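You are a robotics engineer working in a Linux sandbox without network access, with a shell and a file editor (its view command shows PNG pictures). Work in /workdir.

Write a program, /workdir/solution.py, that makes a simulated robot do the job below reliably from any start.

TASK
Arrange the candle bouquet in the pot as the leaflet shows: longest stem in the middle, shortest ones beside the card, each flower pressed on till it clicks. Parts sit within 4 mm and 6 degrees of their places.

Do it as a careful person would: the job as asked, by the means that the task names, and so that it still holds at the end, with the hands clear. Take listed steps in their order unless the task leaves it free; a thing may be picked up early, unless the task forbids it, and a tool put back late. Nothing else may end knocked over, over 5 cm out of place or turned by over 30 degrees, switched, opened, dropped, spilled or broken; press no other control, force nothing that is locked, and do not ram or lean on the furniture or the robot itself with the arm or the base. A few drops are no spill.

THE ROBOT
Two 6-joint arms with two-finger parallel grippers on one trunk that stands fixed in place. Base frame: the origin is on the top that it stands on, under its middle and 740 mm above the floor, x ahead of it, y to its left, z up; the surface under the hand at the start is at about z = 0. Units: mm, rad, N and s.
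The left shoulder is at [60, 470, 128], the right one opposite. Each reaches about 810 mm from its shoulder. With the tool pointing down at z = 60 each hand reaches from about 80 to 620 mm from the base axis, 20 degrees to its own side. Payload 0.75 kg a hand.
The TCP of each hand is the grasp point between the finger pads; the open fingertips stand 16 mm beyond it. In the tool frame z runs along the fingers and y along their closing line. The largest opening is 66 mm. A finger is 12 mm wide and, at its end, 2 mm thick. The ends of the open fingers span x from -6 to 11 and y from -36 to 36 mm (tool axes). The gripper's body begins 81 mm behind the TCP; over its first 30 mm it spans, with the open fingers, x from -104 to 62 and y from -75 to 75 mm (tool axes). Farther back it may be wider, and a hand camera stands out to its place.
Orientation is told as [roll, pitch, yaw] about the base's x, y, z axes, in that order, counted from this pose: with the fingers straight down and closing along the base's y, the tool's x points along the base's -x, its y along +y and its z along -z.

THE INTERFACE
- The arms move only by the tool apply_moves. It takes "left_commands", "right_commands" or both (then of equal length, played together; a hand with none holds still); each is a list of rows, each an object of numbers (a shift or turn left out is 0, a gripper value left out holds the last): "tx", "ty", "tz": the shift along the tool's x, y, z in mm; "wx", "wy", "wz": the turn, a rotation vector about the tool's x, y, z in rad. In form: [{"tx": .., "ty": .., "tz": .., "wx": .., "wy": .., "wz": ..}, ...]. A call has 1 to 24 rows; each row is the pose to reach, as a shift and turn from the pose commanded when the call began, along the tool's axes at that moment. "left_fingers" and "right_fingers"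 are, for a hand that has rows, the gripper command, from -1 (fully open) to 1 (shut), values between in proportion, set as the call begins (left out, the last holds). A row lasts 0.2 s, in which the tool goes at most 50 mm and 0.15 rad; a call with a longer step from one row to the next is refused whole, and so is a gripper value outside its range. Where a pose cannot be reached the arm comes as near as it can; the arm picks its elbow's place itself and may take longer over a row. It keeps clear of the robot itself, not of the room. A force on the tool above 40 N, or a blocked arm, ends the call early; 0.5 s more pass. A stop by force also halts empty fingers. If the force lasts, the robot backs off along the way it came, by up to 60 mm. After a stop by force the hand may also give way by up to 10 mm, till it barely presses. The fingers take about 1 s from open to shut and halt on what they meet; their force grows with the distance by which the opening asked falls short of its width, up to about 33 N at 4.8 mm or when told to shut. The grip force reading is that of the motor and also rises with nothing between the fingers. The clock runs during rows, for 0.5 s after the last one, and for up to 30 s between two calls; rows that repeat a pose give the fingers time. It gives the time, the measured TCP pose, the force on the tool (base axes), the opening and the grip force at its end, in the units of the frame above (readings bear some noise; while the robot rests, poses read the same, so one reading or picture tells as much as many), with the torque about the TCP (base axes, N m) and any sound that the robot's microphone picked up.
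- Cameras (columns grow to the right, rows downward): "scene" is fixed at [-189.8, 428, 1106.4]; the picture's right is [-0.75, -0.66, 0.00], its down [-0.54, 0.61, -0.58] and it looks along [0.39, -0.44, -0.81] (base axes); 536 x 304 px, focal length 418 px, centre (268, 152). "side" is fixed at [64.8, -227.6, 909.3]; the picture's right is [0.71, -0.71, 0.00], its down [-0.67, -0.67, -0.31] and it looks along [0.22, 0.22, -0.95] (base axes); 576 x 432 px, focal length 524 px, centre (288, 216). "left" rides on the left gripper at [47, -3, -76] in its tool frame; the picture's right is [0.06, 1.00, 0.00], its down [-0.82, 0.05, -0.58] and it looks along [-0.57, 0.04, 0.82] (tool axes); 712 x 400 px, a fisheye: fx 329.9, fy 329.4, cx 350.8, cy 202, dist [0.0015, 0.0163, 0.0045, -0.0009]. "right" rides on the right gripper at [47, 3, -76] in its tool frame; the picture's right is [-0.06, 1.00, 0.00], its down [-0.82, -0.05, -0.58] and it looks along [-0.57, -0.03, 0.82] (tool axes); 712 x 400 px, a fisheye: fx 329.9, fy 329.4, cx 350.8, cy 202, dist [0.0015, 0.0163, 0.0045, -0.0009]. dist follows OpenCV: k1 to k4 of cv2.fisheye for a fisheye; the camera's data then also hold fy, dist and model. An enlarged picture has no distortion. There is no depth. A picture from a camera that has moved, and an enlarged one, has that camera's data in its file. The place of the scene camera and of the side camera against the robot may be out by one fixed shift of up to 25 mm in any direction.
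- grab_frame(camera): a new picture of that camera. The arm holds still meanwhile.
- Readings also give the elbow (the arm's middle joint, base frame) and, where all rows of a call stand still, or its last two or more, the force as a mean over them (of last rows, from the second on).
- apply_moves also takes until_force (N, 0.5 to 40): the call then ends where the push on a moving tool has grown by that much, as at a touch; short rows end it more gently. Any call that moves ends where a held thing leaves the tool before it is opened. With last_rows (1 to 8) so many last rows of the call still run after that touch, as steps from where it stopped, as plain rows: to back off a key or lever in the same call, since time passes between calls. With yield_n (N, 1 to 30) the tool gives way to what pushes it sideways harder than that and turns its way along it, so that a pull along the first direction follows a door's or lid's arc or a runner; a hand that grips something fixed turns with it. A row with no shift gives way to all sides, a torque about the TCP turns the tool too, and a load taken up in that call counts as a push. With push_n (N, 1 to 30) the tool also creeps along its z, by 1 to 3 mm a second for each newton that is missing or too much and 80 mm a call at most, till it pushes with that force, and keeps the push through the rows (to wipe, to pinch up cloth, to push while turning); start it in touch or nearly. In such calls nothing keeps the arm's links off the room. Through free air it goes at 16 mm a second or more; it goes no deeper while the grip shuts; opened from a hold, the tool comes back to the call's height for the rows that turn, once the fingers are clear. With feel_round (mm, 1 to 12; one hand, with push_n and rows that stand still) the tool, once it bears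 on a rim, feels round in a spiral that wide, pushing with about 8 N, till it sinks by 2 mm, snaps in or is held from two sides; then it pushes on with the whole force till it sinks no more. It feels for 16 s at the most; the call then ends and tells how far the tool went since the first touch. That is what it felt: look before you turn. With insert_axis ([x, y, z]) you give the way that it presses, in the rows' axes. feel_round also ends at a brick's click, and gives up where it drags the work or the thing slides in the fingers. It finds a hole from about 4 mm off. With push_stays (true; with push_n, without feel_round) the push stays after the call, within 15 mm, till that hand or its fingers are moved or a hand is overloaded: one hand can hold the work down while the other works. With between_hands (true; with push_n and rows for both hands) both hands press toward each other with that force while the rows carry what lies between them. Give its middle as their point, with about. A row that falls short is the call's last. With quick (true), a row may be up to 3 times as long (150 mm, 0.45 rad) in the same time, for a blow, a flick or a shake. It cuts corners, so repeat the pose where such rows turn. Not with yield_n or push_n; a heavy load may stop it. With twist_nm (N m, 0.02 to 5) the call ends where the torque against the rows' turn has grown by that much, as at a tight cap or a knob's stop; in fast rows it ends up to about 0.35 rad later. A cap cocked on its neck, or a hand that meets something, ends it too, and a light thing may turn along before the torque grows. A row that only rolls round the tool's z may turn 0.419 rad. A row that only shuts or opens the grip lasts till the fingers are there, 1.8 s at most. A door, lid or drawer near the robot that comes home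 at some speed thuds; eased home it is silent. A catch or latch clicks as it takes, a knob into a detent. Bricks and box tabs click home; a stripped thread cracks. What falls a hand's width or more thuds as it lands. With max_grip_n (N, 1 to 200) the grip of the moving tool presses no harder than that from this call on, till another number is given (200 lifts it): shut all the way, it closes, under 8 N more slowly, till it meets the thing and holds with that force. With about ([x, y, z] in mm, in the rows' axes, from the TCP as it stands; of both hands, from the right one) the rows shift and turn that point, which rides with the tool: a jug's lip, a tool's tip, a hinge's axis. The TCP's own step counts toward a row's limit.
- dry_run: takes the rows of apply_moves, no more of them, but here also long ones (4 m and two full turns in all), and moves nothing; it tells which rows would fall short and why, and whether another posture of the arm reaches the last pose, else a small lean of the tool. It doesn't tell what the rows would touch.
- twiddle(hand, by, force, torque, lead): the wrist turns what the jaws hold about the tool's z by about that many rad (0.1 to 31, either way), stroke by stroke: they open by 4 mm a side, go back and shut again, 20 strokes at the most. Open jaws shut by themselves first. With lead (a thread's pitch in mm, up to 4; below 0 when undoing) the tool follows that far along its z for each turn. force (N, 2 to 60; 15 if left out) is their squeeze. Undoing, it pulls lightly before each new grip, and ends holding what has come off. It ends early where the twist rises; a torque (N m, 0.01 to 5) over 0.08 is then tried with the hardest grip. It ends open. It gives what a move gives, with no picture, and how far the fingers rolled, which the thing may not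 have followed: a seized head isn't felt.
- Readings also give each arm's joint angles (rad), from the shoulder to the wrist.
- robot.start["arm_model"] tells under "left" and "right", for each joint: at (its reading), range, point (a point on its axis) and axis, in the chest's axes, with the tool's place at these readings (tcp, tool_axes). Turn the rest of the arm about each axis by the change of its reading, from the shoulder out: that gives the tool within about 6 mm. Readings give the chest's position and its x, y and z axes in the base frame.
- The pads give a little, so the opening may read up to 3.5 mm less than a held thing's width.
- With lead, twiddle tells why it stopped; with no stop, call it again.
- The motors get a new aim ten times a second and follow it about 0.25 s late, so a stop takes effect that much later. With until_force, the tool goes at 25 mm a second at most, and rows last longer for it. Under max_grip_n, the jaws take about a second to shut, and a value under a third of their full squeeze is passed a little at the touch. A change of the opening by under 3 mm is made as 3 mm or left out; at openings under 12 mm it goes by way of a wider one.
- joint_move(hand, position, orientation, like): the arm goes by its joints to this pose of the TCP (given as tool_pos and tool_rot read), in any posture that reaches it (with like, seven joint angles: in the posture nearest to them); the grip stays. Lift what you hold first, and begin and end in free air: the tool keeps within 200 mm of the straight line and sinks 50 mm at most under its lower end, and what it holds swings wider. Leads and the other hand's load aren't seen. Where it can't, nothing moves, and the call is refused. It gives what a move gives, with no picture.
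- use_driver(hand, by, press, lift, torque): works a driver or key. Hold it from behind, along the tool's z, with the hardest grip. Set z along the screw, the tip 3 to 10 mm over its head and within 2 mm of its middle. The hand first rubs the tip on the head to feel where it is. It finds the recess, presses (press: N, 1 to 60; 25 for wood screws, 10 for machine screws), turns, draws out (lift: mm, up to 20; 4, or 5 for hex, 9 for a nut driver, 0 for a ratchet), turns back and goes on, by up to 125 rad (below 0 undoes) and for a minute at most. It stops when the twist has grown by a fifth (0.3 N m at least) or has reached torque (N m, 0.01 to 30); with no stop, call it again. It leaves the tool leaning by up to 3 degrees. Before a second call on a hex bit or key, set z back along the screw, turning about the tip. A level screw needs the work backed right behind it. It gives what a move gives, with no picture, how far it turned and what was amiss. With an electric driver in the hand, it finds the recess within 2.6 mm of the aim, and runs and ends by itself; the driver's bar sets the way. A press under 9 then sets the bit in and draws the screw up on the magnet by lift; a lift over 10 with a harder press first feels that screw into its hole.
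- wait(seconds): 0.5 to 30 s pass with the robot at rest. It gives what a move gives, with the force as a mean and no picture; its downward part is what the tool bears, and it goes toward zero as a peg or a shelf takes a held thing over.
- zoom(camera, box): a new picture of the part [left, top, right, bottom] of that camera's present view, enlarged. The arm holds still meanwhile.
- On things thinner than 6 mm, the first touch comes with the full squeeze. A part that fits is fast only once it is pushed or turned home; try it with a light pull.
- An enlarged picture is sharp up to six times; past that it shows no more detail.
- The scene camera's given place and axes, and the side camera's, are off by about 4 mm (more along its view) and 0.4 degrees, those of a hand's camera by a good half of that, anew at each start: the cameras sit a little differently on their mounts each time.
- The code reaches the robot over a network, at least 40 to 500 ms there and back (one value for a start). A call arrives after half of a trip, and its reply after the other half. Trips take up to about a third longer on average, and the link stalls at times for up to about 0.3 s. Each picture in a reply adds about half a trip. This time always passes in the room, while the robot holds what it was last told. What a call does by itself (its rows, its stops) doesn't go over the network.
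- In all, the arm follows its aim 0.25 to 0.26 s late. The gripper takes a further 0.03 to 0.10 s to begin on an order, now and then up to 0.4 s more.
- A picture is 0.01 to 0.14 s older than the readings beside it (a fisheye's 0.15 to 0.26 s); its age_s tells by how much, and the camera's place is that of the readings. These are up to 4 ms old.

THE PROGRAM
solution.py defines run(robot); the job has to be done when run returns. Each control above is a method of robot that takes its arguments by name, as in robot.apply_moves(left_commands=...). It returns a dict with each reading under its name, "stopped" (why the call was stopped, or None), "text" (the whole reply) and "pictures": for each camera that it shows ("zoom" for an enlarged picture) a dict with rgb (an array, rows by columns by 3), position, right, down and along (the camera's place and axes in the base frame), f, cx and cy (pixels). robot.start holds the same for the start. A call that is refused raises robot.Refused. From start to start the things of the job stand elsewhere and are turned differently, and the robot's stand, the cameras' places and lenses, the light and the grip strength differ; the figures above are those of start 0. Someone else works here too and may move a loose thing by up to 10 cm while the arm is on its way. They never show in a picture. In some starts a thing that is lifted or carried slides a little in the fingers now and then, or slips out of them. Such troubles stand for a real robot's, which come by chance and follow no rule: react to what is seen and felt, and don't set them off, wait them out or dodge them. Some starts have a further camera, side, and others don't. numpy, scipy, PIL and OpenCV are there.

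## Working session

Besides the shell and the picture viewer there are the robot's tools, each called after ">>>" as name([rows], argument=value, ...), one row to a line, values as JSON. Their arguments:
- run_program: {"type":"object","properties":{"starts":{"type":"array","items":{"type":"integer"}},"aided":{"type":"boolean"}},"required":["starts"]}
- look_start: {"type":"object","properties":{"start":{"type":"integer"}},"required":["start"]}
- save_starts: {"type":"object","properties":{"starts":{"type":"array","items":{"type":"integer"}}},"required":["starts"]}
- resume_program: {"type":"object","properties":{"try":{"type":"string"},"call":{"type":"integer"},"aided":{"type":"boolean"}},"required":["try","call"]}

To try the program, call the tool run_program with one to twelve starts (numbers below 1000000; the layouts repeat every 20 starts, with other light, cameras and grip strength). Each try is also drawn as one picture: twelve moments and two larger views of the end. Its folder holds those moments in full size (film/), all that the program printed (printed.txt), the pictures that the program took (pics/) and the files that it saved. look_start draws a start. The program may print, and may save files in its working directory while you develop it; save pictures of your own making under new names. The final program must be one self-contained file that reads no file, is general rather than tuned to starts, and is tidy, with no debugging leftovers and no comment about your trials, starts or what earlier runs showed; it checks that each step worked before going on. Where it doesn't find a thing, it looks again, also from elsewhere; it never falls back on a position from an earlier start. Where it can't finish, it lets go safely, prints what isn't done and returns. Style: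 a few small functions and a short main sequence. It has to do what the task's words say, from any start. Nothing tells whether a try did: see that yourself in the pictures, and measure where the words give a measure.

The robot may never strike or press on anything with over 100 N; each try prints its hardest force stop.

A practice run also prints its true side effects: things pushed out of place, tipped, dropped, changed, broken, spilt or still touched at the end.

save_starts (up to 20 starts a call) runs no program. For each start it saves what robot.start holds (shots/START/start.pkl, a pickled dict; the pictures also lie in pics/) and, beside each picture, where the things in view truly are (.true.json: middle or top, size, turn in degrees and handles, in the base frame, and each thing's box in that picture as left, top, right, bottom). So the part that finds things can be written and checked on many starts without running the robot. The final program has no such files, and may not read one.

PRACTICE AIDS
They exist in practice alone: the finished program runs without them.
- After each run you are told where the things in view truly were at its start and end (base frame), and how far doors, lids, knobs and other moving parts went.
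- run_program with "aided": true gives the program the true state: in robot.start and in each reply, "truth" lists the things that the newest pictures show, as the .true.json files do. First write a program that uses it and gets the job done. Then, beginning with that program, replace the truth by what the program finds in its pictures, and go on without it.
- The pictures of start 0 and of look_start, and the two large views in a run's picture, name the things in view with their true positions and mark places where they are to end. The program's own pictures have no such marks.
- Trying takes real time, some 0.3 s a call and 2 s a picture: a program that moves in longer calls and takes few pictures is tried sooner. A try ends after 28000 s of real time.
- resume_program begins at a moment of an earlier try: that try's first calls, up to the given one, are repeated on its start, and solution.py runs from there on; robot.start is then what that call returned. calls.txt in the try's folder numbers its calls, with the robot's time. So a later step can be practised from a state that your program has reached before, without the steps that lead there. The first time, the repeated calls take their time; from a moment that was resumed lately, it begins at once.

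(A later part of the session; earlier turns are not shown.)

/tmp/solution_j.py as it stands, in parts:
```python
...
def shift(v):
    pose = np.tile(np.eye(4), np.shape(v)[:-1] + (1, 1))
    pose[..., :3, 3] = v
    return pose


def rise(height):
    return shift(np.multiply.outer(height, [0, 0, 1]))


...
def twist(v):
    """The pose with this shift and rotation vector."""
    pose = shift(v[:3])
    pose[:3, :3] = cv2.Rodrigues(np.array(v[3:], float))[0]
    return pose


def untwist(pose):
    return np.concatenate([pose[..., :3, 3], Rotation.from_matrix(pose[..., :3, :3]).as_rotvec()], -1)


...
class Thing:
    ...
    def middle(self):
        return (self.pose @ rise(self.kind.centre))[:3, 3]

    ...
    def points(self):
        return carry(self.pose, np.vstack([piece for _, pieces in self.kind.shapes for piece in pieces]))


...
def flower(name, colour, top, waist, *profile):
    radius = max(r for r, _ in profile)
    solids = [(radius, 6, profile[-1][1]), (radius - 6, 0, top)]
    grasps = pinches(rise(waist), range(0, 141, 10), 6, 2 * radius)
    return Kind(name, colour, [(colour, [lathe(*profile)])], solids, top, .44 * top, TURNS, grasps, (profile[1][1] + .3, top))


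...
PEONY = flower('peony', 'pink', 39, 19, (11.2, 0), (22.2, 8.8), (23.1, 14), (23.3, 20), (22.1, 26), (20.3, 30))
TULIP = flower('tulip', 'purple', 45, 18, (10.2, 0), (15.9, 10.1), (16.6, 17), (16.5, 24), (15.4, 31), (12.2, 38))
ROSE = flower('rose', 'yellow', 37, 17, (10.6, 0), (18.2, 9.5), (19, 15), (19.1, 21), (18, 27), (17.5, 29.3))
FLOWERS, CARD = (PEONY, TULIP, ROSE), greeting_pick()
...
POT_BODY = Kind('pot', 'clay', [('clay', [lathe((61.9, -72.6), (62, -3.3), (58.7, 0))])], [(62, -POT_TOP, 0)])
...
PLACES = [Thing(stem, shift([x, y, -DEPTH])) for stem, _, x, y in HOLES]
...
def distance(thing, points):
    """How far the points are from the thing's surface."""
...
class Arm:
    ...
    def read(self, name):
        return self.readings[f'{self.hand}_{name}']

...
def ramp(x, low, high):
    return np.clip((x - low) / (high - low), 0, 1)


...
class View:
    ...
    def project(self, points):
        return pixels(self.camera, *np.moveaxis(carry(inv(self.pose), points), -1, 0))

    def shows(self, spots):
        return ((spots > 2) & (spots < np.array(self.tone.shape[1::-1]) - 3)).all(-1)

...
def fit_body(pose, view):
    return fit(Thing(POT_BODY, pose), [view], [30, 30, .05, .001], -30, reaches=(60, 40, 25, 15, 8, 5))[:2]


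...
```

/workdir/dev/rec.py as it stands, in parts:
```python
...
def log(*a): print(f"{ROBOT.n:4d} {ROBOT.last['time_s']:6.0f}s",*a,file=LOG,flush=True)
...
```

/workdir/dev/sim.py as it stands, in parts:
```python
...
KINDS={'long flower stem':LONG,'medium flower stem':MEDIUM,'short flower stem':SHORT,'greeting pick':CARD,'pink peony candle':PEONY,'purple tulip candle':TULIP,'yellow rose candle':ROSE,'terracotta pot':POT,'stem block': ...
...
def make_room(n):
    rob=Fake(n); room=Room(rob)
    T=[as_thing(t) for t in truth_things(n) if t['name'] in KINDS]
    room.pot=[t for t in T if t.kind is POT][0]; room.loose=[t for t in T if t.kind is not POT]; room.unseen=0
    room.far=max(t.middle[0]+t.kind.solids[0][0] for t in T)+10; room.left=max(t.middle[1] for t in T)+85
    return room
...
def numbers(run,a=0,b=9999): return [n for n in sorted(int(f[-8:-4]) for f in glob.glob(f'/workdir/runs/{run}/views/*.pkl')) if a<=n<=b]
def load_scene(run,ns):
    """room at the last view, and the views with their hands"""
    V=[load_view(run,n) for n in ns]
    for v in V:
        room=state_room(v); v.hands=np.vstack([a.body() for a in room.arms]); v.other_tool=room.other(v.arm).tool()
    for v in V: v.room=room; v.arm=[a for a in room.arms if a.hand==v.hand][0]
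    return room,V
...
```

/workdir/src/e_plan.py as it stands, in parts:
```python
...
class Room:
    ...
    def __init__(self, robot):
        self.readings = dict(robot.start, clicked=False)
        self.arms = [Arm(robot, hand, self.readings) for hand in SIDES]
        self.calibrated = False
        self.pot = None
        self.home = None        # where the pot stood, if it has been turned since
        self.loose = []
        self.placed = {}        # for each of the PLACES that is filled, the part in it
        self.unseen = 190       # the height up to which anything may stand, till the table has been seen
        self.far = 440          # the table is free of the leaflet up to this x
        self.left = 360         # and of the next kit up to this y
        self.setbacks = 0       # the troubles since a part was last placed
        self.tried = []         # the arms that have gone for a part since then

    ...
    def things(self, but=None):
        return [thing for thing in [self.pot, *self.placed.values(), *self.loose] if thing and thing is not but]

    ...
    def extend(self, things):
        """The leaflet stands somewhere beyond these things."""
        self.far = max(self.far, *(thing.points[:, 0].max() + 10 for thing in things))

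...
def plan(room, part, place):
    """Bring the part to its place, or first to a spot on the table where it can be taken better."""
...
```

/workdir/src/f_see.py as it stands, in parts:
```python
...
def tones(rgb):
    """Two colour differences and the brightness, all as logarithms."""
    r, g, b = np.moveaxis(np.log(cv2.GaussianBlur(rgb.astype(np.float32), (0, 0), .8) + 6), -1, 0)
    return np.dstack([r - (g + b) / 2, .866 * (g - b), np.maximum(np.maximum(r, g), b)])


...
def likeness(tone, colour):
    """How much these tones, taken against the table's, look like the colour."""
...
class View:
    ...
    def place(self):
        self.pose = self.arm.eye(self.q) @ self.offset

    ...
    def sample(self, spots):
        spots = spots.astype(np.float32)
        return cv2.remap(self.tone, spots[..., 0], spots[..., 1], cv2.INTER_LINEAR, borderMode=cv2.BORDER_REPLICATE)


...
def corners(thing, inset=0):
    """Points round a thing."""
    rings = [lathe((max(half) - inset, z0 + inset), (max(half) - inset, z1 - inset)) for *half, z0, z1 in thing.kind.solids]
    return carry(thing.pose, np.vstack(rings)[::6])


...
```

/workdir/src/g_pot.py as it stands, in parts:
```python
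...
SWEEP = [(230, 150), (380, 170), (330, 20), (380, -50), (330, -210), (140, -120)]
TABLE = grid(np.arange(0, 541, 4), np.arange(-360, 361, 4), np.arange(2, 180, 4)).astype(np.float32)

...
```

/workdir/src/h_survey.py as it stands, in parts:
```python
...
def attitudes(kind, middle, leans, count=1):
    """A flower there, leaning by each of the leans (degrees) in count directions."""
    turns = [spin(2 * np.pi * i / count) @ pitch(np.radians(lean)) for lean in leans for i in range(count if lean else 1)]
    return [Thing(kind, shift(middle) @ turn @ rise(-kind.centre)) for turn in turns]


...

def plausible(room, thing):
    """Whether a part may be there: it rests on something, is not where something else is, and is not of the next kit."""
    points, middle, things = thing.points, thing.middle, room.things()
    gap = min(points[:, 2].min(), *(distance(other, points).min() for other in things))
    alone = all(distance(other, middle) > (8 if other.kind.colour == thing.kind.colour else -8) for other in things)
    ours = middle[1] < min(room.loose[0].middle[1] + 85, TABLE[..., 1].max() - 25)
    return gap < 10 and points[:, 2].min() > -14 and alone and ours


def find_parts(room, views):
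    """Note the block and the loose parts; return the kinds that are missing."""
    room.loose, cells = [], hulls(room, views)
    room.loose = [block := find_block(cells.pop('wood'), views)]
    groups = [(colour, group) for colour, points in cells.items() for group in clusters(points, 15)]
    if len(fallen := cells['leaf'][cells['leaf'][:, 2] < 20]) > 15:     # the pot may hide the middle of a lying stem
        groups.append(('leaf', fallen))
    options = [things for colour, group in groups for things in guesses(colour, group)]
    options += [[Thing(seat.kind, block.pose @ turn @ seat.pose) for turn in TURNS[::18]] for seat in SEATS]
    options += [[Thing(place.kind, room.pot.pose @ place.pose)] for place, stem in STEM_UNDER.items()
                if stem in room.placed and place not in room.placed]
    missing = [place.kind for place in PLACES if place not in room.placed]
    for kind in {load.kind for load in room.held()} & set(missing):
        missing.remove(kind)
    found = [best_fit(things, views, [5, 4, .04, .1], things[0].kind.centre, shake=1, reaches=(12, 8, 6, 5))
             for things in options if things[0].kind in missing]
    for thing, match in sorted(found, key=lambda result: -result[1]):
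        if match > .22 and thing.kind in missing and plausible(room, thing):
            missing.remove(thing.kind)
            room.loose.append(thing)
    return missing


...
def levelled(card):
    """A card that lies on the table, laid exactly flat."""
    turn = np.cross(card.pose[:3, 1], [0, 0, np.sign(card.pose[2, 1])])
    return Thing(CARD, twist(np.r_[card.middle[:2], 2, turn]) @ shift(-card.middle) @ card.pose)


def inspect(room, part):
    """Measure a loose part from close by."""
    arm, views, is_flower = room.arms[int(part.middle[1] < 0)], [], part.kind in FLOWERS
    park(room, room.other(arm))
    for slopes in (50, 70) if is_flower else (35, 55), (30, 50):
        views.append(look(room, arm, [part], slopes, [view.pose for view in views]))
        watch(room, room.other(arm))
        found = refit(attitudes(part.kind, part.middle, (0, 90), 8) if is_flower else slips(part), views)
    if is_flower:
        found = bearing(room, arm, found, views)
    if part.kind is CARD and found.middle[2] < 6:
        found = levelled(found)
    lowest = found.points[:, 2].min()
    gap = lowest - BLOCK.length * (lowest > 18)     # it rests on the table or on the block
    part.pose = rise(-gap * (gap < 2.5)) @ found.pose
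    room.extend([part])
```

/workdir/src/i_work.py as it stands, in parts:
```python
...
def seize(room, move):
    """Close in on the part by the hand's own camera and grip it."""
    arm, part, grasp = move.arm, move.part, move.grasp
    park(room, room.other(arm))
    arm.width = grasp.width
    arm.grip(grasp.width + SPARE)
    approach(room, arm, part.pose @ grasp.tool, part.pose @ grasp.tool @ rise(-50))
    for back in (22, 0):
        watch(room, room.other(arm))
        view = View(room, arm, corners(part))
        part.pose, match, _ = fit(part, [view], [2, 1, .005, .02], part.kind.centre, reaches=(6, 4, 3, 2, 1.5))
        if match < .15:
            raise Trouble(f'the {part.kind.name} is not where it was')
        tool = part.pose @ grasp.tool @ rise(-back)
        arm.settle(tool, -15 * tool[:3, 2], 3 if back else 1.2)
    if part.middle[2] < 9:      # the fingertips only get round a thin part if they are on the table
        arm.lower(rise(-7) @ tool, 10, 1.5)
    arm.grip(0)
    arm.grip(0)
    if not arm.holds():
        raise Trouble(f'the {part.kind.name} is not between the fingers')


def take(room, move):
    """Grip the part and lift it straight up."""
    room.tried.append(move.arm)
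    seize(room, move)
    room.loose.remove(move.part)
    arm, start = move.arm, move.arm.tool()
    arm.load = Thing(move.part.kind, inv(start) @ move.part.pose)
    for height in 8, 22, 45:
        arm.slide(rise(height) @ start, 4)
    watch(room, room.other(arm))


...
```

```bash
cd /workdir; cat dev/regress.py; cat dev/sim.py | head -60; grep -B6 "TROUBLE" runs/044_start258/log.txt | cut -c1-170; grep "^ *[0-9]* *[0-9]*s pot" runs/044_start304/log.txt | cut -c1-200
```

```text
exec(open('/workdir/dev/sim.py').read())
import re
def centre(t): return (t.pose@rise(t.kind.length/2))[:3,3]
PAT=r'^ *(\d+).*best (measure|in_hand|refit) (\[[\d, ]+\]) (\w+) ?\[([-\d. ]+) y(-?\d+) t([\d.]+)\](\([^)]*\))? m([\d.]+)'
for run in sys.argv[1:]:
    L=open(f'/workdir/runs/{run}/log.txt').read().split('\n'); M=[(i,m) for i,l in enumerate(L) for m in [re.search(PAT,l)] if m]; n=0; out=[]
    for k,(i,m) in enumerate(M):
        ns=eval(m[3]); c=np.array(m[5].split(),float); kind=[v for v in KINDS.values() if v.name[:5].strip()==m[4] and v is not POT][0]
        if m[2]!='refit' and kind not in FLOWERS and float(m[9])<=.65 and M[k-1][1][3]!=m[3]:
            room,V=load_scene(run,ns); arm=[a for a in room.arms if a.load][0]; find_again(room,room.pot,V)
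            for view in V: view.pose = arm.tool() @ inv(view.other_tool) @ view.pose
            f=in_hand(*room.held(),inv(arm.load.pose)[2,3],V); out.append('H%s:%.1f'%(m[4][0],norm(centre(f)-c)))
        if m[2]=='refit' and 'PLAN' in L[i+1] and (kind not in FLOWERS or len(ns)==3):
            room,V=load_scene(run,ns); part=min([p for p in room.loose if p.kind is kind],key=lambda p:norm(centre(p)-c))
            y,t=np.radians([float(m[6]),float(m[7])]); a=np.array([np.cos(y)*np.sin(t),np.sin(y)*np.sin(t),np.cos(t)])
            if kind in FLOWERS:
                found=refit(attitudes(kind,part.middle,(0,90),8),V[:2]); look=lambda *a:V[2]; f=bearing(room,None,found,V[:2])
            else: f=refit(slips(part),V)
            out.append('I%s:%.1f/%.0f'%(m[4][0],norm(centre(f)-c),np.degrees(np.arccos(min(1,f.pose[:3,2]@a)))))
    print(run,*out,flush=True)
import glob,json,pickle,time,sys
exec(''.join(open(f).read() for f in sorted(glob.glob('/workdir/src/*.py'))))
np.set_printoptions(suppress=True,linewidth=200,precision=1)
KINDS={'long flower stem':LONG,'medium flower stem':MEDIUM,'short flower stem':SHORT,'greeting pick':CARD,'pink peony candle':PEONY,'purple tulip candle':TULIP,'yellow rose candle':ROSE,'terracotta pot':POT,'stem block':BLOCK}
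def truth_things(n):
    out=[]
    for f in sorted(glob.glob(f'/workdir/shots/{n}/pics/*.true.json')):
        for t in json.load(open(f))['things']:
            if not any(t['name']==o['name'] and t['centre']==o['centre'] for o in out): out.append(t)
    return out
def as_thing(t):
    k=KINDS[t['name']]; c=np.array(t['centre']); y=np.radians(t['yaw'])
    if k is POT: return Thing(k,shift([c[0],c[1],75])@spin(y))
    if k is BLOCK: return Thing(k,shift([c[0],c[1],0])@spin(y+np.pi/2))
    if t['tilt']>45: return Thing(k,pointing(c,np.array([np.cos(y),np.sin(y),0]))@rise(-k.length/2))
    return Thing(k,shift(c)@spin(y)@rise(-k.length/2))
def make_room(n):
    rob=Fake(n); room=Room(rob)
    T=[as_thing(t) for t in truth_things(n) if t['name'] in KINDS]
    room.pot=[t for t in T if t.kind is POT][0]; room.loose=[t for t in T if t.kind is not POT]; room.unseen=0
    room.far=max(t.middle[0]+t.kind.solids[0][0] for t in T)+10; room.left=max(t.middle[1] for t in T)+85
    return room
def load_view(run,n):
    d=pickle.load(open(f'/workdir/runs/{run}/views/{n:04d}.pkl','rb')); v=View.__new__(View); v.__dict__.update(d); v.n=n
    v.rgb=cv2.imread(f'/workdir/runs/{run}/views/{n:04d}.'+('png' if run<'015' else 'jpg'))[...,::-1]; v.tone=(tones(v.rgb)-d['white']).astype(np.float32); return v
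def overlay(v,kind,pose,reach=2,im=None):
    im=v.rgb[...,::-1].copy() if im is None else im; f=edges(v,pose,kind,reach); uv=v.project(f[:,:3]); sc=v.camera['f']/carry(inv(v.pose),f[:,:3])[:,2]
    for p,r,s in zip(uv,f,sc):
        cv2.circle(im,tuple(np.round(p).astype(int)),2,(0,255,0) if np.isfinite(r[5]) else (255,0,0) if r[6] else (0,0,255),-1)
        if np.isfinite(r[5]): cv2.line(im,tuple(np.round(p).astype(int)),tuple(np.round(p+r[3:5]*r[5]*s).astype(int)),(0,255,255),1)
    return im
def sheet(ims,cols,w,out='/tmp/m.png'):
    ims=[cv2.resize(i[::-1,::-1],(w,w*i.shape[0]//i.shape[1]),interpolation=cv2.INTER_AREA) for i in ims]; h=max(i.shape[0] for i in ims); ims=[np.pad(i,((0,h-i.shape[0]),(0,0),(0,0))) for i in ims]
    while len(ims)%cols: ims.append(ims[0]*0)
    cv2.imwrite(out,np.vstack([np.hstack(ims[i:i+cols]) for i in range(0,len(ims),cols)]))
def true_thing(v,kind,near):
    L=[t for t in v.truth if KINDS.get(t['name']) is kind]
    return as_thing(min(L,key=lambda t:norm(np.array(t['centre'])-near))) if L else None

class Fake:
    class Refused(Exception): pass
    def __init__(s,n): s.start=pickle.load(open(f'/workdir/shots/{n}/start.pkl','rb')); s.r=dict(s.start); s.r['stopped']=None; s.moves=0; s.cmd={}
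    def put(s,h,q):
        s.cmd[h]=q; q=q+SAG; T=links(SIDES[h],q)[2]; s.r=dict(s.r); s.r[h+'_tool_pos']=T[:3,3]; s.r[h+'_tool_rot']=Rotation.from_matrix(T[:3,:3]@DOWNWARD).as_euler('xyz'); s.r[h+'_joint angles']=np.insert(q,2,0); s.moves+=1; return s.r
    def joint_move(s,hand,position,orientation,like): return s.put(hand,np.delete(like,2))
    def wait(s,seconds): return s.r
    def apply_moves(s,**kw):
        for h in SIDES:
            if h+'_commands' in kw:
                r=kw[h+'_commands'][-1]; q=s.cmd[h]; s.r=dict(s.r); s.r[h+'_finger_gap']=33*(1-kw[h+'_fingers'])
                return s.put(h,joints(SIDES[h],links(SIDES[h],q)[2]@twist([r[k] for k in('tx','ty','tz','wx','wy','wz')]),q))
def load_sweep(run,st,state='state2.pkl'):
    S=pickle.load(open(f'/workdir/runs/{run}/{state}','rb')); room=Room(Fake(st%20)); A={a.hand:a for a in room.arms}
    for h,a in A.items(): a.calibration=S['cal'][h]
    V=[load_view(run,n) for n in S['sweep']]
    for v in V:
        a=A[v.hand]; c=a.calibration; a.calibration=v.cal; fix=inv(a.eye(v.q)@v.offset)@v.pose; a.calibration=c   # the mount of that start
        v.pose=a.eye(v.q)@v.offset@fix
    room.pot=Thing(POT,S['pot']); return room,V
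def plot_hulls(H,room):
  54     73s     best calibrate [54] pot[393.2 20.4 74.2 y-3 t0.6](389 21 38 y-2 t0) m0.98 d [ 0.3 -1.2 -0.   0.2  0.   6.9]
  60     81s     best calibrate [60] pot[395.3 22.5 74.4 y-2 t0.3](389 21 38 y-2 t0) m0.98 d [ 1.7  0.3 -0.   0.1  1.2  6.8]
  66     88s     best calibrate [66] pot[395.9 22.5 74.0 y-2 t0.2](389 21 38 y-2 t0) m0.96 d [ 0.2 -1.2  0.5  0.8  0.1  6.8]
  72     96s     best calibrate [72] pot[393.3 7.0 75.2 y3 t3.9](389 21 38 y-2 t0) m0.93 d [-1.2  0.6 -0.8 -4.8 -1.4 11.4]
  78    103s     best calibrate [78] pot[392.0 21.5 72.8 y-2 t0.9](389 21 38 y-2 t0) m0.95 d [-0.7 -0.  -1.3 -1.5 -0.9  7.2]
  83    109s     best calibrate [83] pot[390.9 19.4 74.8 y-2 t0.5](389 21 38 y-2 t0) m0.92 d [-0.6  0.1  0.1 -3.2 -0.9  6.9]
  90    120s TROUBLE the pot is not where it was ['run', 'attempt', 'arrange', 'survey', 'calibrate']
--
 148    202s     best calibrate [148] pot[392.9 18.6 75.4 y-3 t0.5](389 21 38 y-2 t0) m0.98 d [-0.1  0.4 -1.3  0.3 -0.7  6.6]
 153    208s     best calibrate [153] pot[396.1 19.3 75.0 y-2 t0.6](389 21 38 y-2 t0) m0.94 d [-1.1  0.3 -2.2 -0.5 -3.1  6.8]
 159    215s     best calibrate [159] pot[397.9 20.1 73.9 y-1 t0.3](389 21 38 y-2 t0) m0.97 d [ 0.7  0.2 -0.1  0.4  0.1  6.7]
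 165    223s     best calibrate [165] pot[388.2 8.6 78.4 y1 t4.5](389 21 38 y-2 t0) m0.96 d [-0.1 -0.  -0.5 -0.8  0.9  9.6]
 170    230s     best calibrate [170] pot[399.1 17.7 76.9 y-2 t0.6](389 21 38 y-2 t0) m0.97 d [-0.4 -0.7 -1.2  0.3  0.9  6.5]
 175    235s     best calibrate [175] pot[391.9 17.4 74.9 y-2 t0.2](389 21 38 y-2 t0) m0.94 d [-0.3 -0.2 -1.3 -0.7  0.2  6.9]
 181    244s TROUBLE the pot is not where it was ['run', 'attempt', 'arrange', 'survey', 'calibrate']
  44     56s pot pot[395.3 30.6 75.0 y-4 t0.0](393 26 38 y-2 t0) [7, 10, 13, 16, 20, 23, 28, 31, 34, 37, 40, 43]
 914   1376s pot pot[397.6 21.1 75.0 y-2 t0.0](393 26 38 y-2 t0) [874, 877, 880, 883, 887, 890, 894, 897, 901, 904, 907, 910]
 979   1469s pot pot[397.5 21.1 75.0 y-2 t0.0](393 26 38 y-2 t0) [939, 942, 945, 948, 952, 956, 960, 963, 966, 969, 972, 975]
1051   1582s pot pot[398.4 20.8 75.0 y-2 t0.0](393 26 38 y-2 t0) [1011, 1014, 1017, 1020, 1024, 1027, 1032, 1035, 1039, 1042, 1046, 1049]
1239   1886s pot pot[397.7 20.8 75.0 y-2 t0.0](393 26 38 y-2 t0) [1197, 1200, 1203, 1206, 1210, 1214, 1218, 1222, 1226, 1229, 1232, 1235]
1296   1971s pot pot[397.8 20.6 75.0 y-2 t0.0](393 26 38 y-2 t0) [1256, 1259, 1262, 1265, 1269, 1272, 1277, 1280, 1283, 1286, 1290, 1294]
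1373   2086s pot pot[397.6 20.8 75.0 y-2 t0.0](393 26 38 y-2 t0) [1330, 1333, 1336, 1339, 1342, 1348, 1352, 1356, 1360, 1363, 1366, 1369]
1435   2180s pot pot[397.8 20.7 75.0 y-2 t0.0](393 26 38 y-2 t0) [1394, 1397, 1400, 1404, 1407, 1412, 1416, 1420, 1424, 1427, 1430, 1433]
1495   2265s pot pot[397.9 20.6 75.0 y-2 t0.0](393 26 38 y-2 t0) [1452, 1455, 1459, 1463, 1467, 1470, 1475, 1479, 1483, 1487, 1490, 1493]
1557   2357s pot pot[397.9 21.0 75.0 y-2 t0.0](393 26 38 y-2 t0) [1516, 1519, 1522, 1525, 1529, 1532, 1536, 1539, 1543, 1547, 1550, 1553]
```

```bash
cd /workdir; sed -n '60,200p' dev/sim.py | grep -n "def " ; grep -A22 "def load_scene" dev/sim.py; ls runs/044_start258/views | grep jpg | sed -n '18,30p' | tr '\n' ' '; cat > /tmp/t1.py <<'E'
exec(open('/workdir/dev/sim.py').read())
ims=[]
for n in (90,181):
    room,V=load_scene('044_start258',[n]); v=V[0]
    pose,m=fit_body(room.pot.pose,v); print(n,m,(pose-room.pot.pose)[:3,3],np.degrees(untwist(inv(room.pot.pose)@pose)[3:]),v.pose[:3,3])
    im=v.rgb[...,::-1].copy()
    for P,c in((room.pot.pose,(0,255,0)),(pose,(255,0,0))):
        for p in v.project(Thing(POT_BODY,P).points): cv2.circle(im,tuple(p.round().astype(int)),1,c,-1)
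    ims.append(im)
cv2.imwrite('/tmp/m.png',np.hstack(ims))
E
python3 /tmp/t1.py
```

```text
1:def plot_hulls(H,room):
7:def state_room(v):
15:def numbers(run,a=0,b=9999): return [n for n in sorted(int(f[-8:-4]) for f in glob.glob(f'/workdir/runs/{run}/views/*.pkl')) if a<=n<=b]
16:def load_scene(run,ns):
23:def overlay(v,kind,pose,reach=2,im=None):
def load_scene(run,ns):
    """room at the last view, and the views with their hands"""
    V=[load_view(run,n) for n in ns]
    for v in V:
        room=state_room(v); v.hands=np.vstack([a.body() for a in room.arms]); v.other_tool=room.other(v.arm).tool()
    for v in V: v.room=room; v.arm=[a for a in room.arms if a.hand==v.hand][0]
    return room,V
def overlay(v,kind,pose,reach=2,im=None):
    im=v.rgb[...,::-1].copy() if im is None else im; f=edges(v,pose,kind,reach,others(v.room,Thing(kind,pose))); uv=v.project(f[:,:3]); sc=v.camera['f']/carry(inv(v.pose),f[:,:3])[:,2]
    for p,r,s in zip(uv,f,sc):
        cv2.circle(im,tuple(np.round(p).astype(int)),2,(0,255,0) if np.isfinite(r[5]) else (0,0,255),-1)
        if np.isfinite(r[5]): cv2.line(im,tuple(np.round(p).astype(int)),tuple(np.round(p+r[3:5]*r[5]*s).astype(int)),(0,255,255),1)
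    return im
0060.jpg 0064.jpg 0066.jpg 0070.jpg 0072.jpg 0076.jpg 0078.jpg 0081.jpg 0083.jpg 0090.jpg 0095.jpg 0098.jpg 0101.jpg 90 0.9116888555499134 [-3.3 -0.8 -4.2] [ 0.3 -2.8  0. ] [337.4  21.2 355.7]
181 0.3390773372822894 [  0.8  -5.7 -26.8] [ 0.  -0.5  0. ] [241.4  68.5 343.3]
```

View /tmp/m.png

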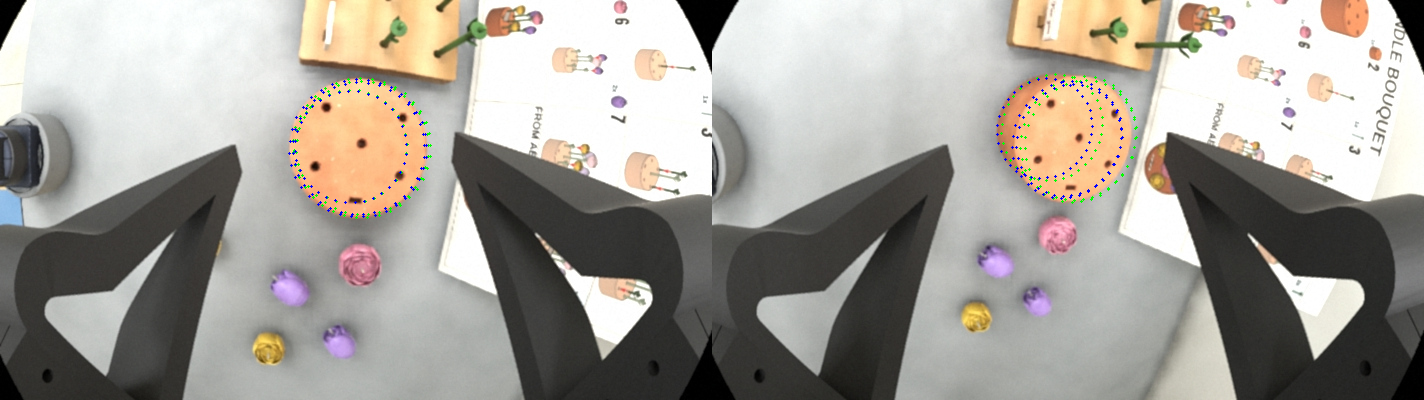

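```bash
cd /workdir; cat > /tmp/t2.py <<'E'
exec(open('/workdir/dev/sim.py').read())
import re
old=tones
def new(rgb,k=.08):
    blur=cv2.GaussianBlur(rgb.astype(np.float32), (0, 0), .8)
    r, g, b = np.moveaxis(np.log(blur + 6), -1, 0)
    light=np.maximum(np.maximum(r, g), b)
    r=r+k*ramp(blur[...,0],245,254)*ramp(blur[...,1],245,225)
    return np.dstack([r - (g + b) / 2, .866 * (g - b), light])
for run in sorted(glob.glob('runs/044_*')+glob.glob('runs/035_*')+glob.glob('runs/033_*')):
    run=run[5:]; L=open(f'runs/{run}/log.txt').read(); N=numbers(run)
    ns=[int(n) for n in re.findall(r'best calibrate \[(\d+)\]',L)]
    whole=[N[N.index(n)-1] for n in ns]+[int(n) for n in re.findall(r'(\d+) +\d+s TROUBLE the pot is not where it was \[[^\]]*calibrate',L)]
    out=[]
    for n in whole:
        room,V=load_scene(run,[n]); v=V[0]; R=[]
        for f in old,new,lambda x:new(x,.14):
            v.tone=(f(v.rgb)-v.white).astype(np.float32); p0=v.pose.copy(); pose,m=fit_body(room.pot.pose,v); v.pose=p0; R.append((m,norm((pose-room.pot.pose)[:3,3])))
        sat=(v.rgb[...,0]>250).mean(); out.append(np.r_[np.ravel(R),sat,n])
    out=np.array(out); print(run,'min match',out[:,[0,2,4]].min(0).round(2).tolist(),'mean',out[:,[0,2,4]].mean(0).round(2).tolist(),'sat %.2f'%out[:,6].mean(),flush=True)
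E
python3 /tmp/t2.py
```

```text
033_start104 min match [0.92, 0.92, 0.92] mean [0.98, 0.98, 0.98] sat 0.07
033_start208 min match [0.98, 0.98, 0.98] mean [0.99, 0.99, 0.99] sat 0.02
033_start217 min match [0.93, 0.93, 0.93] mean [0.99, 0.99, 0.99] sat 0.01
033_start227 min match [0.92, 0.93, 0.93] mean [0.98, 0.98, 0.98] sat 0.07
033_start241 min match [0.97, 0.97, 0.97] mean [0.99, 0.99, 0.99] sat 0.00
033_start253 min match [0.9, 0.9, 0.9] mean [0.97, 0.97, 0.97] sat 0.02
035_start211 min match [0.89, 0.91, 0.93] mean [0.98, 0.98, 0.98] sat 0.06
035_start214 min match [0.5, 0.55, 0.66] mean [0.94, 0.95, 0.95] sat 0.02
035_start227 min match [0.93, 0.93, 0.93] mean [0.98, 0.98, 0.98] sat 0.08
035_start233 min match [0.93, 0.93, 0.93] mean [0.98, 0.98, 0.98] sat 0.04
035_start243 min match [0.94, 0.94, 0.94] mean [0.99, 0.99, 0.99] sat 0.01
035_start269 min match [0.93, 0.93, 0.93] mean [0.98, 0.98, 0.98] sat 0.01
044_start204 min match [0.92, 0.92, 0.92] mean [0.98, 0.98, 0.98] sat 0.00
044_start218 min match [0.91, 0.91, 0.91] mean [0.96, 0.96, 0.96] sat 0.02
044_start238 min match [0.92, 0.92, 0.91] mean [0.97, 0.97, 0.97] sat 0.03
044_start244 min match [0.95, 0.95, 0.95] mean [0.98, 0.98, 0.98] sat 0.01
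044_start258 min match [0.34, 0.86, 0.86] mean [0.93, 0.96, 0.96] sat 0.09
044_start304 min match [0.95, 0.95, 0.95] mean [0.98, 0.98, 0.98] sat 0.00
```

```bash
cd /workdir; cat > /tmp/t3.py <<'E'
exec(open('/workdir/dev/sim.py').read())
run='044_start304'
ims=[]
for ns,c in (([874, 877, 880, 883, 887, 890, 894, 897, 901, 904, 907, 910],[359.3,-1.3,140.3]),([1330, 1333, 1336, 1339, 1342, 1348, 1352, 1356, 1360, 1363, 1366, 1369],[499.1,-22.2,28.5]),([1330, 1333, 1336, 1339, 1342, 1348, 1352, 1356, 1360, 1363, 1366, 1369],[-42,-90,19])):
    room,V=load_scene(run,ns)
    for v in V:
        p=v.project(np.array([c],float))[0]; im=cv2.copyMakeBorder(v.rgb[...,::-1],60,60,60,60,0)
        if v.shows(p):
            u,w=(p+60).round().astype(int); t=cv2.resize(im[w-40:w+40,u-40:u+40],(130,130)); cv2.circle(t,(65,65),3,(0,255,0),1)
        else: t=np.zeros((130,130,3),np.uint8)
        ims.append(t)
cv2.imwrite('/tmp/m.png',np.vstack([np.hstack(ims[i:i+12]) for i in (0,12,24)]))
E
python3 /tmp/t3.py
```

```text
(no output)
```

View /tmp/m.png

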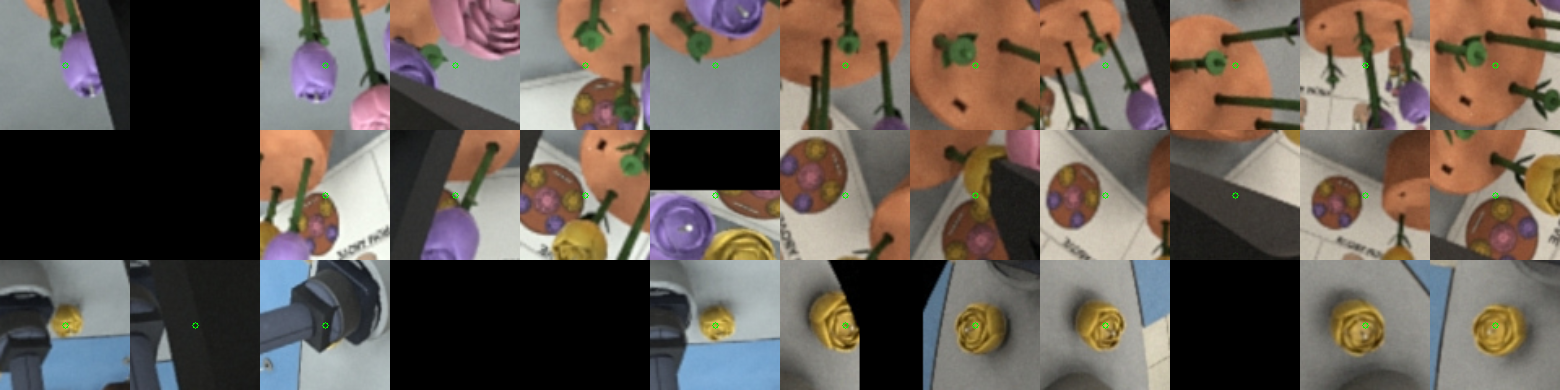

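```bash
cd /workdir; mkdir -p old/src_k0; cp src/* old/src_k0/; python3 - <<'E'
def sub(p,a,b):
    s=open(p).read(); assert s.count(a)==1,(p,a,s.count(a)); open(p,'w').write(s.replace(a,b))
sub('src/f_see.py','''    """Two colour differences and the brightness, all as logarithms."""
    r, g, b = np.moveaxis(np.log(cv2.GaussianBlur(rgb.astype(np.float32), (0, 0), .8) + 6), -1, 0)
    return np.dstack([r - (g + b) / 2, .866 * (g - b), np.maximum(np.maximum(r, g), b)])
''','''    """Two colour differences and the brightness, all as logarithms. An overexposed red is redder than it shows."""
    rgb = np.moveaxis(cv2.GaussianBlur(rgb.astype(np.float32), (0, 0), .8), -1, 0)
    (r, g, b), cut_off = np.log(rgb + 6), .1 * ramp(rgb[0], 245, 254) * ramp(rgb[1], 245, 225)
    return np.dstack([r + cut_off - (g + b) / 2, .866 * (g - b), np.maximum(np.maximum(r, g), b)])
''')
sub('src/g_pot.py','np.arange(0, 541, 4), np.arange(-360, 361, 4)','np.arange(-120, 601, 4), np.arange(-440, 361, 4)')
sub('src/h_survey.py','''def plausible(room, thing):
    """Whether a part may be there: it rests on something, is not where something else is, and is not of the next kit."""
''','''def colour_shown(flower, views):
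    """How many of the views show a flower's colour all round its middle."""
    return sum(np.mean(likeness(view.sample(spots), flower.kind.colour) * view.shows(spots))
               for view in views for spots in [view.project(corners(flower, 9))[None]])


def plausible(room, thing):
    """Whether a part may be there: it rests on something, is not where something else is, and is not of the next kit."""
''')
sub('src/h_survey.py','''    """A card that lies on the table, laid exactly flat."""
    turn = np.cross(card.pose[:3, 1], [0, 0, np.sign(card.pose[2, 1])])
    return Thing(CARD, twist(np.r_[card.middle[:2], 2, turn]) @ shift(-card.middle) @ card.pose)
''','''    """A lying card, laid exactly flat."""
    turn = np.cross(card.pose[:3, 1], [0, 0, np.sign(card.pose[2, 1])])
    return Thing(CARD, twist(np.r_[card.middle, turn]) @ shift(-card.middle) @ card.pose)
''')
sub('src/h_survey.py','if part.kind is CARD and found.middle[2] < 6:','if part.kind is CARD and abs(found.pose[2, 1]) > .995:')
sub('src/i_work.py','''    if part.middle[2] < 9:      # the fingertips only get round a thin part if they are on the table
''','''    if np.ptp(part.points[:, 2]) < 22:      # to get round a flat part, the fingertips must touch what it lies on
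''')
E
cat > /tmp/t4.py <<'E'
exec(open('/workdir/dev/sim.py').read())
import re
_pl=plausible
for run in sys.argv[1:]:
    run=run.replace('runs/',''); L=open(f'runs/{run}/log.txt').read().split('\n'); N=numbers(run)
    for i,l in enumerate(L):
        m=re.match(r' *(\d+) +\d+s pot pot.*(\[[\d, ]+\])$',l)
        if not m: continue
        nxt=[x for x in L[i+1:] if ' parts ' in x or 'TROUBLE' in x][0]
        if 'TROUBLE' in nxt: continue
        ns=eval(m[2]); room,V=load_scene(run,ns); after=[n for n in N if n>int(nxt.split()[0])]
        if not after: continue
        room2,_=load_scene(run,after[:1]); room.pot,room.placed=room2.pot,room2.placed
        if not room.placed:
            for a,b in zip(room.arms,room2.arms): a.calibration=b.calibration
            for v in V: v.place()
        T=[]
        for v in V: T+=[t for t in v.truth or [] if t['name'] in KINDS and not any(o['name']==t['name'] and norm(np.subtract(o['centre'],t['centre']))<3 for o in T)]
        seen=[]
        def plausible(room,thing):
            ok=_pl(room,thing)
            if ok and thing.kind in FLOWERS: seen.append((thing,colour_shown(thing,V)))
            return ok
        t0=time.time(); miss=find_parts(room,V)
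        def off(t): return min([norm(np.array(o['centre'])-(t.pose@rise(t.kind.length/2))[:3,3]) for o in T if KINDS[o['name']] is t.kind]+[999])
        print(run[4:],ns[0],'miss',[k.name[:5] for k in miss],'BAD',[(t.kind.name[:5],t.middle.round().tolist()) for t in room.loose[1:] if off(t)>20],'col',' '.join('%.1f%s'%(c,'!'*int(off(t)>20)) for t,c in seen),'%.0fs'%(time.time()-t0),flush=True)
E
(python3 /tmp/t4.py runs/044_start304 runs/044_start218 runs/044_start258 runs/035_start2* > /tmp/a.txt 2>&1 &  python3 /tmp/t4.py runs/027_start89 runs/027_start92 runs/033_start2[045]* runs/033_start217 > /tmp/b.txt 2>&1; wait); cat /tmp/a.txt /tmp/b.txt | cut -c1-150
```

```text
start304 7 miss [] BAD [] col 7.5 11.7 10.0 11.0 7.1 21s
start304 874 miss [] BAD [] col 2.9 9.1 15s
start304 939 miss [] BAD [] col 6.6 8.2 19s
start304 1011 miss [] BAD [] col 9.6 3.8 19s
start304 1197 miss [] BAD [] col 4.6 22s
start304 1256 miss [] BAD [] col 5.4 18s
start304 1330 miss [] BAD [] col 6.8 18s
start304 1394 miss [] BAD [] col 3.4 12s
start304 1452 miss [] BAD [] col 3.6 16s
start304 1516 miss [] BAD [] col 4.6 17s
start218 7 miss [] BAD [] col 9.8 11.7 9.6 10.4 7.6 16s
start218 104 miss [] BAD [] col 8.9 9.9 10.5 7.9 10.2 18s
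start218 670 miss [] BAD [] col 7.9 9.1 9.2 6.0 7.3 20s
start218 730 miss [] BAD [] col 7.8 10.9 11.5 10.9 6.9 20s
start218 1355 miss [] BAD [] col  10s
start258 188 miss [] BAD [] col 7.7 7.0 7.0 9.3 10.1 20s
start211 5 miss [] BAD [] col 6.9 7.7 8.6 8.9 7.2 19s
start211 567 miss [] BAD [] col 9.1 8.4 7.0 10.2 16s
start211 1022 miss [] BAD [] col  12s
start211 1086 miss [] BAD [] col  13s
start211 1225 miss [] BAD [] col  15s
start211 1371 miss [] BAD [] col  8s
start214 5 miss [] BAD [] col 6.4 11.1 7.0 7.5 5.2 15s
start227 5 miss [] BAD [] col 3.8 8.1 7.7 6.8 9.3 12s
start233 5 miss [] BAD [] col 4.7 9.0 7.2 11.1 7.9 12s
start233 984 miss [] BAD [] col  4s
start243 5 miss [] BAD [] col 8.9 8.8 8.8 7.2 5.0 11s
start243 604 miss [] BAD [] col 10.2 11.3 5.9 7.4 10s
start269 5 miss [] BAD [] col 8.1 6.8 9.9 7.5 9.5 12s
start89 5 miss [] BAD [] col 8.6 7.9 9.1 8.0 8.2 18s
start89 226 miss [] BAD [] col 6.5 7.5 7.7 4.9 9.2 22s
start89 639 miss [] BAD [] col 5.4 7.9 8.9 8.6 7.8 18s
start89 1053 miss [] BAD [] col 6.1 5.9 14s
start89 1386 miss [] BAD [] col  16s
start92 5 miss [] BAD [] col 9.3 7.7 6.2 9.8 7.0 16s
start92 426 miss [] BAD [] col 6.2 3.8 7.0 7.9 7.9 20s
start92 643 miss [] BAD [] col 8.6 5.8 8.9 9.9 4.8 18s
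start92 820 miss [] BAD [] col 9.3 8.5 10.0 8.5 17s
start92 1250 miss [] BAD [] col  13s
start92 1301 miss [] BAD [] col  12s
start92 1352 miss [] BAD [] col  16s
start92 1403 miss [] BAD [] col  13s
start92 1454 miss [] BAD [] col  13s
start92 1504 miss [] BAD [] col  17s
start208 5 miss [] BAD [] col 11.0 9.0 9.4 8.0 9.0 17s
start241 5 miss [] BAD [] col 9.2 8.8 5.9 9.1 8.4 22s
start253 5 miss [] BAD [] col 7.0 7.2 4.5 9.9 3.3 17s
start253 102 miss [] BAD [] col 3.0 9.9 7.8 6.9 5.4 17s
start253 559 miss [] BAD [] col 3.9 7.7 6.3 4.2 5.8 17s
start253 747 miss [] BAD [] col 7.7 7.8 7.4 8.5 14s
start217 5 miss [] BAD [] col 7.6 10.0 7.9 6.4 6.1 21s
```

```bash
cd /workdir; cat > /tmp/t5.py <<'E'
exec(open('/workdir/dev/sim.py').read())
run='044_start304'
for ns,c,lean in (([874, 877, 880, 883, 887, 890, 894, 897, 901, 904, 907, 910],[359.3,-1.3,138.3],0),([939, 942, 945, 948, 952, 956, 960, 963, 966, 969, 972, 975],[361.7,2.9,134],0),([1197, 1200, 1203, 1206, 1210, 1214, 1218, 1222, 1226, 1229, 1232, 1235],[362.8,5.8,133],0),([1330, 1333, 1336, 1339, 1342, 1348, 1352, 1356, 1360, 1363, 1366, 1369],[499.1,-22.2,28.5],90),([1452, 1455, 1459, 1463, 1467, 1470, 1475, 1479, 1483, 1487, 1490, 1493],[497.9,-24.1,27.5],90),([1516, 1519, 1522, 1525, 1529, 1532, 1536, 1539, 1543, 1547, 1550, 1553],[500.1,-61.6,28.2],90)):
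    room,V=load_scene(run,ns); print(c,'%.2f'%colour_shown(attitudes(ROSE,np.array(c),[lean])[0],V))
E
python3 /tmp/t5.py; grep -n "far\b" src/*.py
```

```text
[359.3, -1.3, 138.3] 0.25
[361.7, 2.9, 134] 0.35
[362.8, 5.8, 133] 0.62
[499.1, -22.2, 28.5] 2.02
[497.9, -24.1, 27.5] 1.86
[500.1, -61.6, 28.2] 1.52
src/b_kit.py:118:    """How far the points are from the thing's surface."""
src/c_arm.py:6:SAG = np.array([0, 16, 6, 0, 2, 0]) / 1e3               # how far the joints rest beyond their command
src/c_arm.py:7:FRICTION = np.array([3, 13, 5, 3.5, 3.5, 3.5]) / 1e3    # how far they trail it
src/c_arm.py:38:    """How far the joints are from their limits."""
src/e_plan.py:15:        self.far = 440          # the table is free of the leaflet up to this x
src/e_plan.py:31:        self.far = max(self.far, *(thing.points[:, 0].max() + 10 for thing in things))
src/e_plan.py:38:        leaflet, next_kit = .8 * (self.far - x) + .58 * z, np.maximum(self.left - y, z - 100)
src/e_plan.py:47:        """How far the arm at q is from the other arm at other_q."""
src/f_see.py:137:    """The outline points in plain sight, their normals in the picture, how far out the edge lies (nan: none), their weight."""
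src/f_see.py:160:    spread tells how far it may be off: sideways, up, in tilt and in turn, about the point pivot up its axis.
src/f_see.py:161:    shake tells how far each camera may be off (or: sideways and up), and the views are corrected by what is found.
```

```bash
cd /workdir; python3 - <<'E'
def sub(p,a,b):
    s=open(p).read(); assert s.count(a)==1,(p,a,s.count(a)); open(p,'w').write(s.replace(a,b))
sub('src/h_survey.py','''def colour_shown(flower, views):
    """How many of the views show a flower's colour all round its middle."""
    return sum(np.mean(likeness(view.sample(spots), flower.kind.colour) * view.shows(spots))
               for view in views for spots in [view.project(corners(flower, 9))[None]])
''','''def colour_shown(flower, views):
    """The share of the views that show a flower's colour all round its middle."""
    return np.mean([likeness(view.sample(spots), flower.kind.colour) * view.shows(spots)
                    for view in views for spots in [view.project(corners(flower, 9))[None]]])
''')
sub('src/h_survey.py','''        if match > .22 and thing.kind in missing and plausible(room, thing):
''','''        seen = match > .22 and (thing.kind not in FLOWERS or colour_shown(thing, views) > .13)
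        if seen and thing.kind in missing and plausible(room, thing):
''')
sub('src/h_survey.py','''    room.extend([part])
''','''    room.errand = part.points[:, 0].max() + 10
''')
sub('src/e_plan.py','''        self.left = 360         # and of the next kit up to this y
''','''        self.errand = 0         # or up to this x, while a part is fetched from there
        self.left = 360         # and of the next kit up to this y
''')
sub('src/e_plan.py','''        leaflet, next_kit = .8 * (self.far - x) + .58 * z, np''','''        leaflet, next_kit = .8 * (max(self.far, self.errand) - x) + .58 * z, np''')
sub('src/i_work.py','''    room.loose.remove(move.part)
''','''    room.loose.remove(move.part)
    room.errand = 0
''')
E
cat > /tmp/t6.py <<'E'
exec(open('/workdir/dev/sim.py').read())
import re
# planning for flowers displaced by up to 100 mm, with the bouquet as far as it has got
R=np.random.default_rng(int(sys.argv[1]))
for st in range(int(sys.argv[1]),20,2):
    out=[]
    for rep in range(6):
        room=make_room(st); kind=[PEONY,TULIP,ROSE][rep%3]
        for p in PLACES:
            if p.kind is kind: place=p; break
            room.placed[p]=Thing(p.kind,room.pot.pose@p.pose); room.loose.remove([t for t in room.loose if t.kind is p.kind][0])
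        part=R.choice([t for t in room.loose if t.kind is kind]); p0=part.pose
        for _ in range(100):
            a=R.uniform(0,7); part.pose=shift(R.uniform(60,100)*np.array([np.cos(a),np.sin(a),0]))@p0; m=part.middle
            if min(distance(o,m) for o in room.things(but=part))>kind.solids[0][0]+8 and norm(m[:2])>58+kind.solids[0][0]+8 and m[0]<520 and m[0]>-90: break
        room.errand=part.points[:,0].max()+10
        mv=plan(room,part,place); out.append('%s(%d,%d)%.0f%s'%(kind.name[0],*m[:2],mv.merit,'' if mv.place else 'R'))
    print(st,*out,flush=True)
E
python3 /tmp/t6.py 0 > /tmp/a.txt 2>&1 & python3 /tmp/t6.py 1 > /tmp/b.txt 2>&1; wait; cat /tmp/a.txt /tmp/b.txt; cat dev/moved.py | head -30
```

```text
0 p(386,-235)8 t(422,-133)7 r(293,-135)8 p(493,-142)8 t(373,-258)7 r(287,-121)8
2 p(512,-116)8 t(259,-108)8 r(227,7)8 p(417,-180)8 t(437,-127)7 r(179,-144)8
4 p(371,-264)8 t(329,-190)5R r(179,-71)8 p(460,-194)8 t(254,-169)-6R r(185,-199)8
6 p(341,-114)8 t(332,-241)7 r(175,-128)8 p(420,-57)8 t(307,-134)-21 r(1,-88)8
8 p(373,2)8 t(332,-94)7 r(109,-4)8 p(375,-127)8 t(267,-121)7 r(92,-200)8
10 p(354,-121)8 t(162,-173)8 r(213,-172)8 p(463,-175)8 t(333,-136)8 r(208,-32)8
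12 p(403,-102)8 t(148,135)7 r(162,31)8 p(370,-83)8 t(269,-263)8 r(165,-176)8
14 p(454,-231)8 t(368,-113)-24 r(347,-252)8 p(359,-215)8 t(174,-6)7 r(212,-173)8
16 p(492,-140)8 t(165,-114)7 r(148,-91)8 p(486,-166)8 t(382,-143)4 r(78,-73)8
18 p(470,-86)8 t(398,-105)5R r(230,-211)8 p(486,-59)8 t(300,-46)4R r(315,-101)8
1 p(516,24)8 t(489,-119)6 r(92,-121)8 p(516,-107)8 t(446,-75)6 r(162,-9)8
3 p(395,-220)8 t(258,-157)8 r(133,-34)8 p(429,-119)8 t(198,-167)7 r(117,-184)8
5 p(454,-199)8 t(312,-112)7 r(194,-111)8 p(505,-196)8 t(297,-131)7 r(469,-211)8
7 p(426,-87)8 t(296,-94)8 r(267,-188)8 p(473,-163)8 t(253,-162)8 r(202,-148)8
9 p(475,-103)8 t(278,-9)3 r(196,140)8 p(487,-68)8 t(177,-138)7 r(162,-7)8
11 p(495,-70)8 t(260,-12)8 r(143,-7)8 p(402,16)8 t(331,-132)8 r(137,-21)8
13 p(397,-255)8 t(334,-257)8 r(93,-217)8 p(412,-106)8 t(332,-176)8 r(243,-209)8
15 p(430,-225)8 t(297,-231)2 r(103,-250)7 p(507,-203)8 t(351,-115)7 r(181,-112)7
17 p(458,-124)8 t(351,-148)6 r(334,-245)8 p(430,-64)8 t(229,68)7 r(371,-88)8
19 p(497,-30)8 t(231,-254)8 r(300,-341)8 p(479,-125)8 t(316,-118)8 r(131,-182)8
"""planning only, with the pot displaced: python3 dev/moved.py first last [per layout]"""
exec(open('/workdir/dev/sim.py').read())
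def displaced(n,k,lo=40):
    rng=np.random.default_rng(1000*n+k); room=make_room(n); room.calibrated=True
    for a in room.arms: a.robot.put(a.hand,REST-SAG); room.readings.update(a.robot.r)
    while k:
        a=rng.uniform(0,7); p=room.pot.middle+rng.uniform(lo,100)*np.array([np.cos(a),np.sin(a),0])
        ring=p*[1,1,0]+[0,0,14]
        if min(distance(t,ring[None])[0]+4*(t.kind is BLOCK) for t in room.loose)>62+8 and p[0]<room.far-30:
            room.pot.pose=shift(p-room.pot.middle)@room.pot.pose; room.extend([room.pot]); break
    return room
def fill(room,out,upto=10):
    while len(room.placed)<upto:
        place,parts=next_place(room)
        part=max(parts,key=lambda part:best_move(room,part,release_pose(room,place)).merit)
        if out is not None:
            m=best_move(room,part,release_pose(room,place))
            if m.merit<-3:
                m=plan(room,part,place)
                if m.merit<-3: out.append('%d%s:%.0f'%(PLACES.index(place),'' if m.place else 'R',m.merit))
        room.loose.remove(part); room.placed[place]=Thing(place.kind,room.pot.pose@place.pose)
if __name__=='__main__':
  for n in range(int(sys.argv[1]),int(sys.argv[2])+1):
    for k in range(1,1+int(sys.argv[3])):
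        room=displaced(n,k); out=[]; t=time.process_time(); p=room.pot.middle[:2]; fill(room,out)
        card=[t for t in room.loose if t.kind is CARD][0]; goal=release_pose(room,PLACES[-1])
        pick,put=(max(rate(room,a,card,pose,CARD.grasps).max() for a in room.arms) for pose in(card.pose,goal))
        print(n,k,p.round(),*out,'| card pick %.0f put %.0f direct %.0f'%(pick,put,best_move(room,card,goal).merit),'dist %.0f'%norm((card.middle-room.pot.middle)[:2]),flush=True)
```

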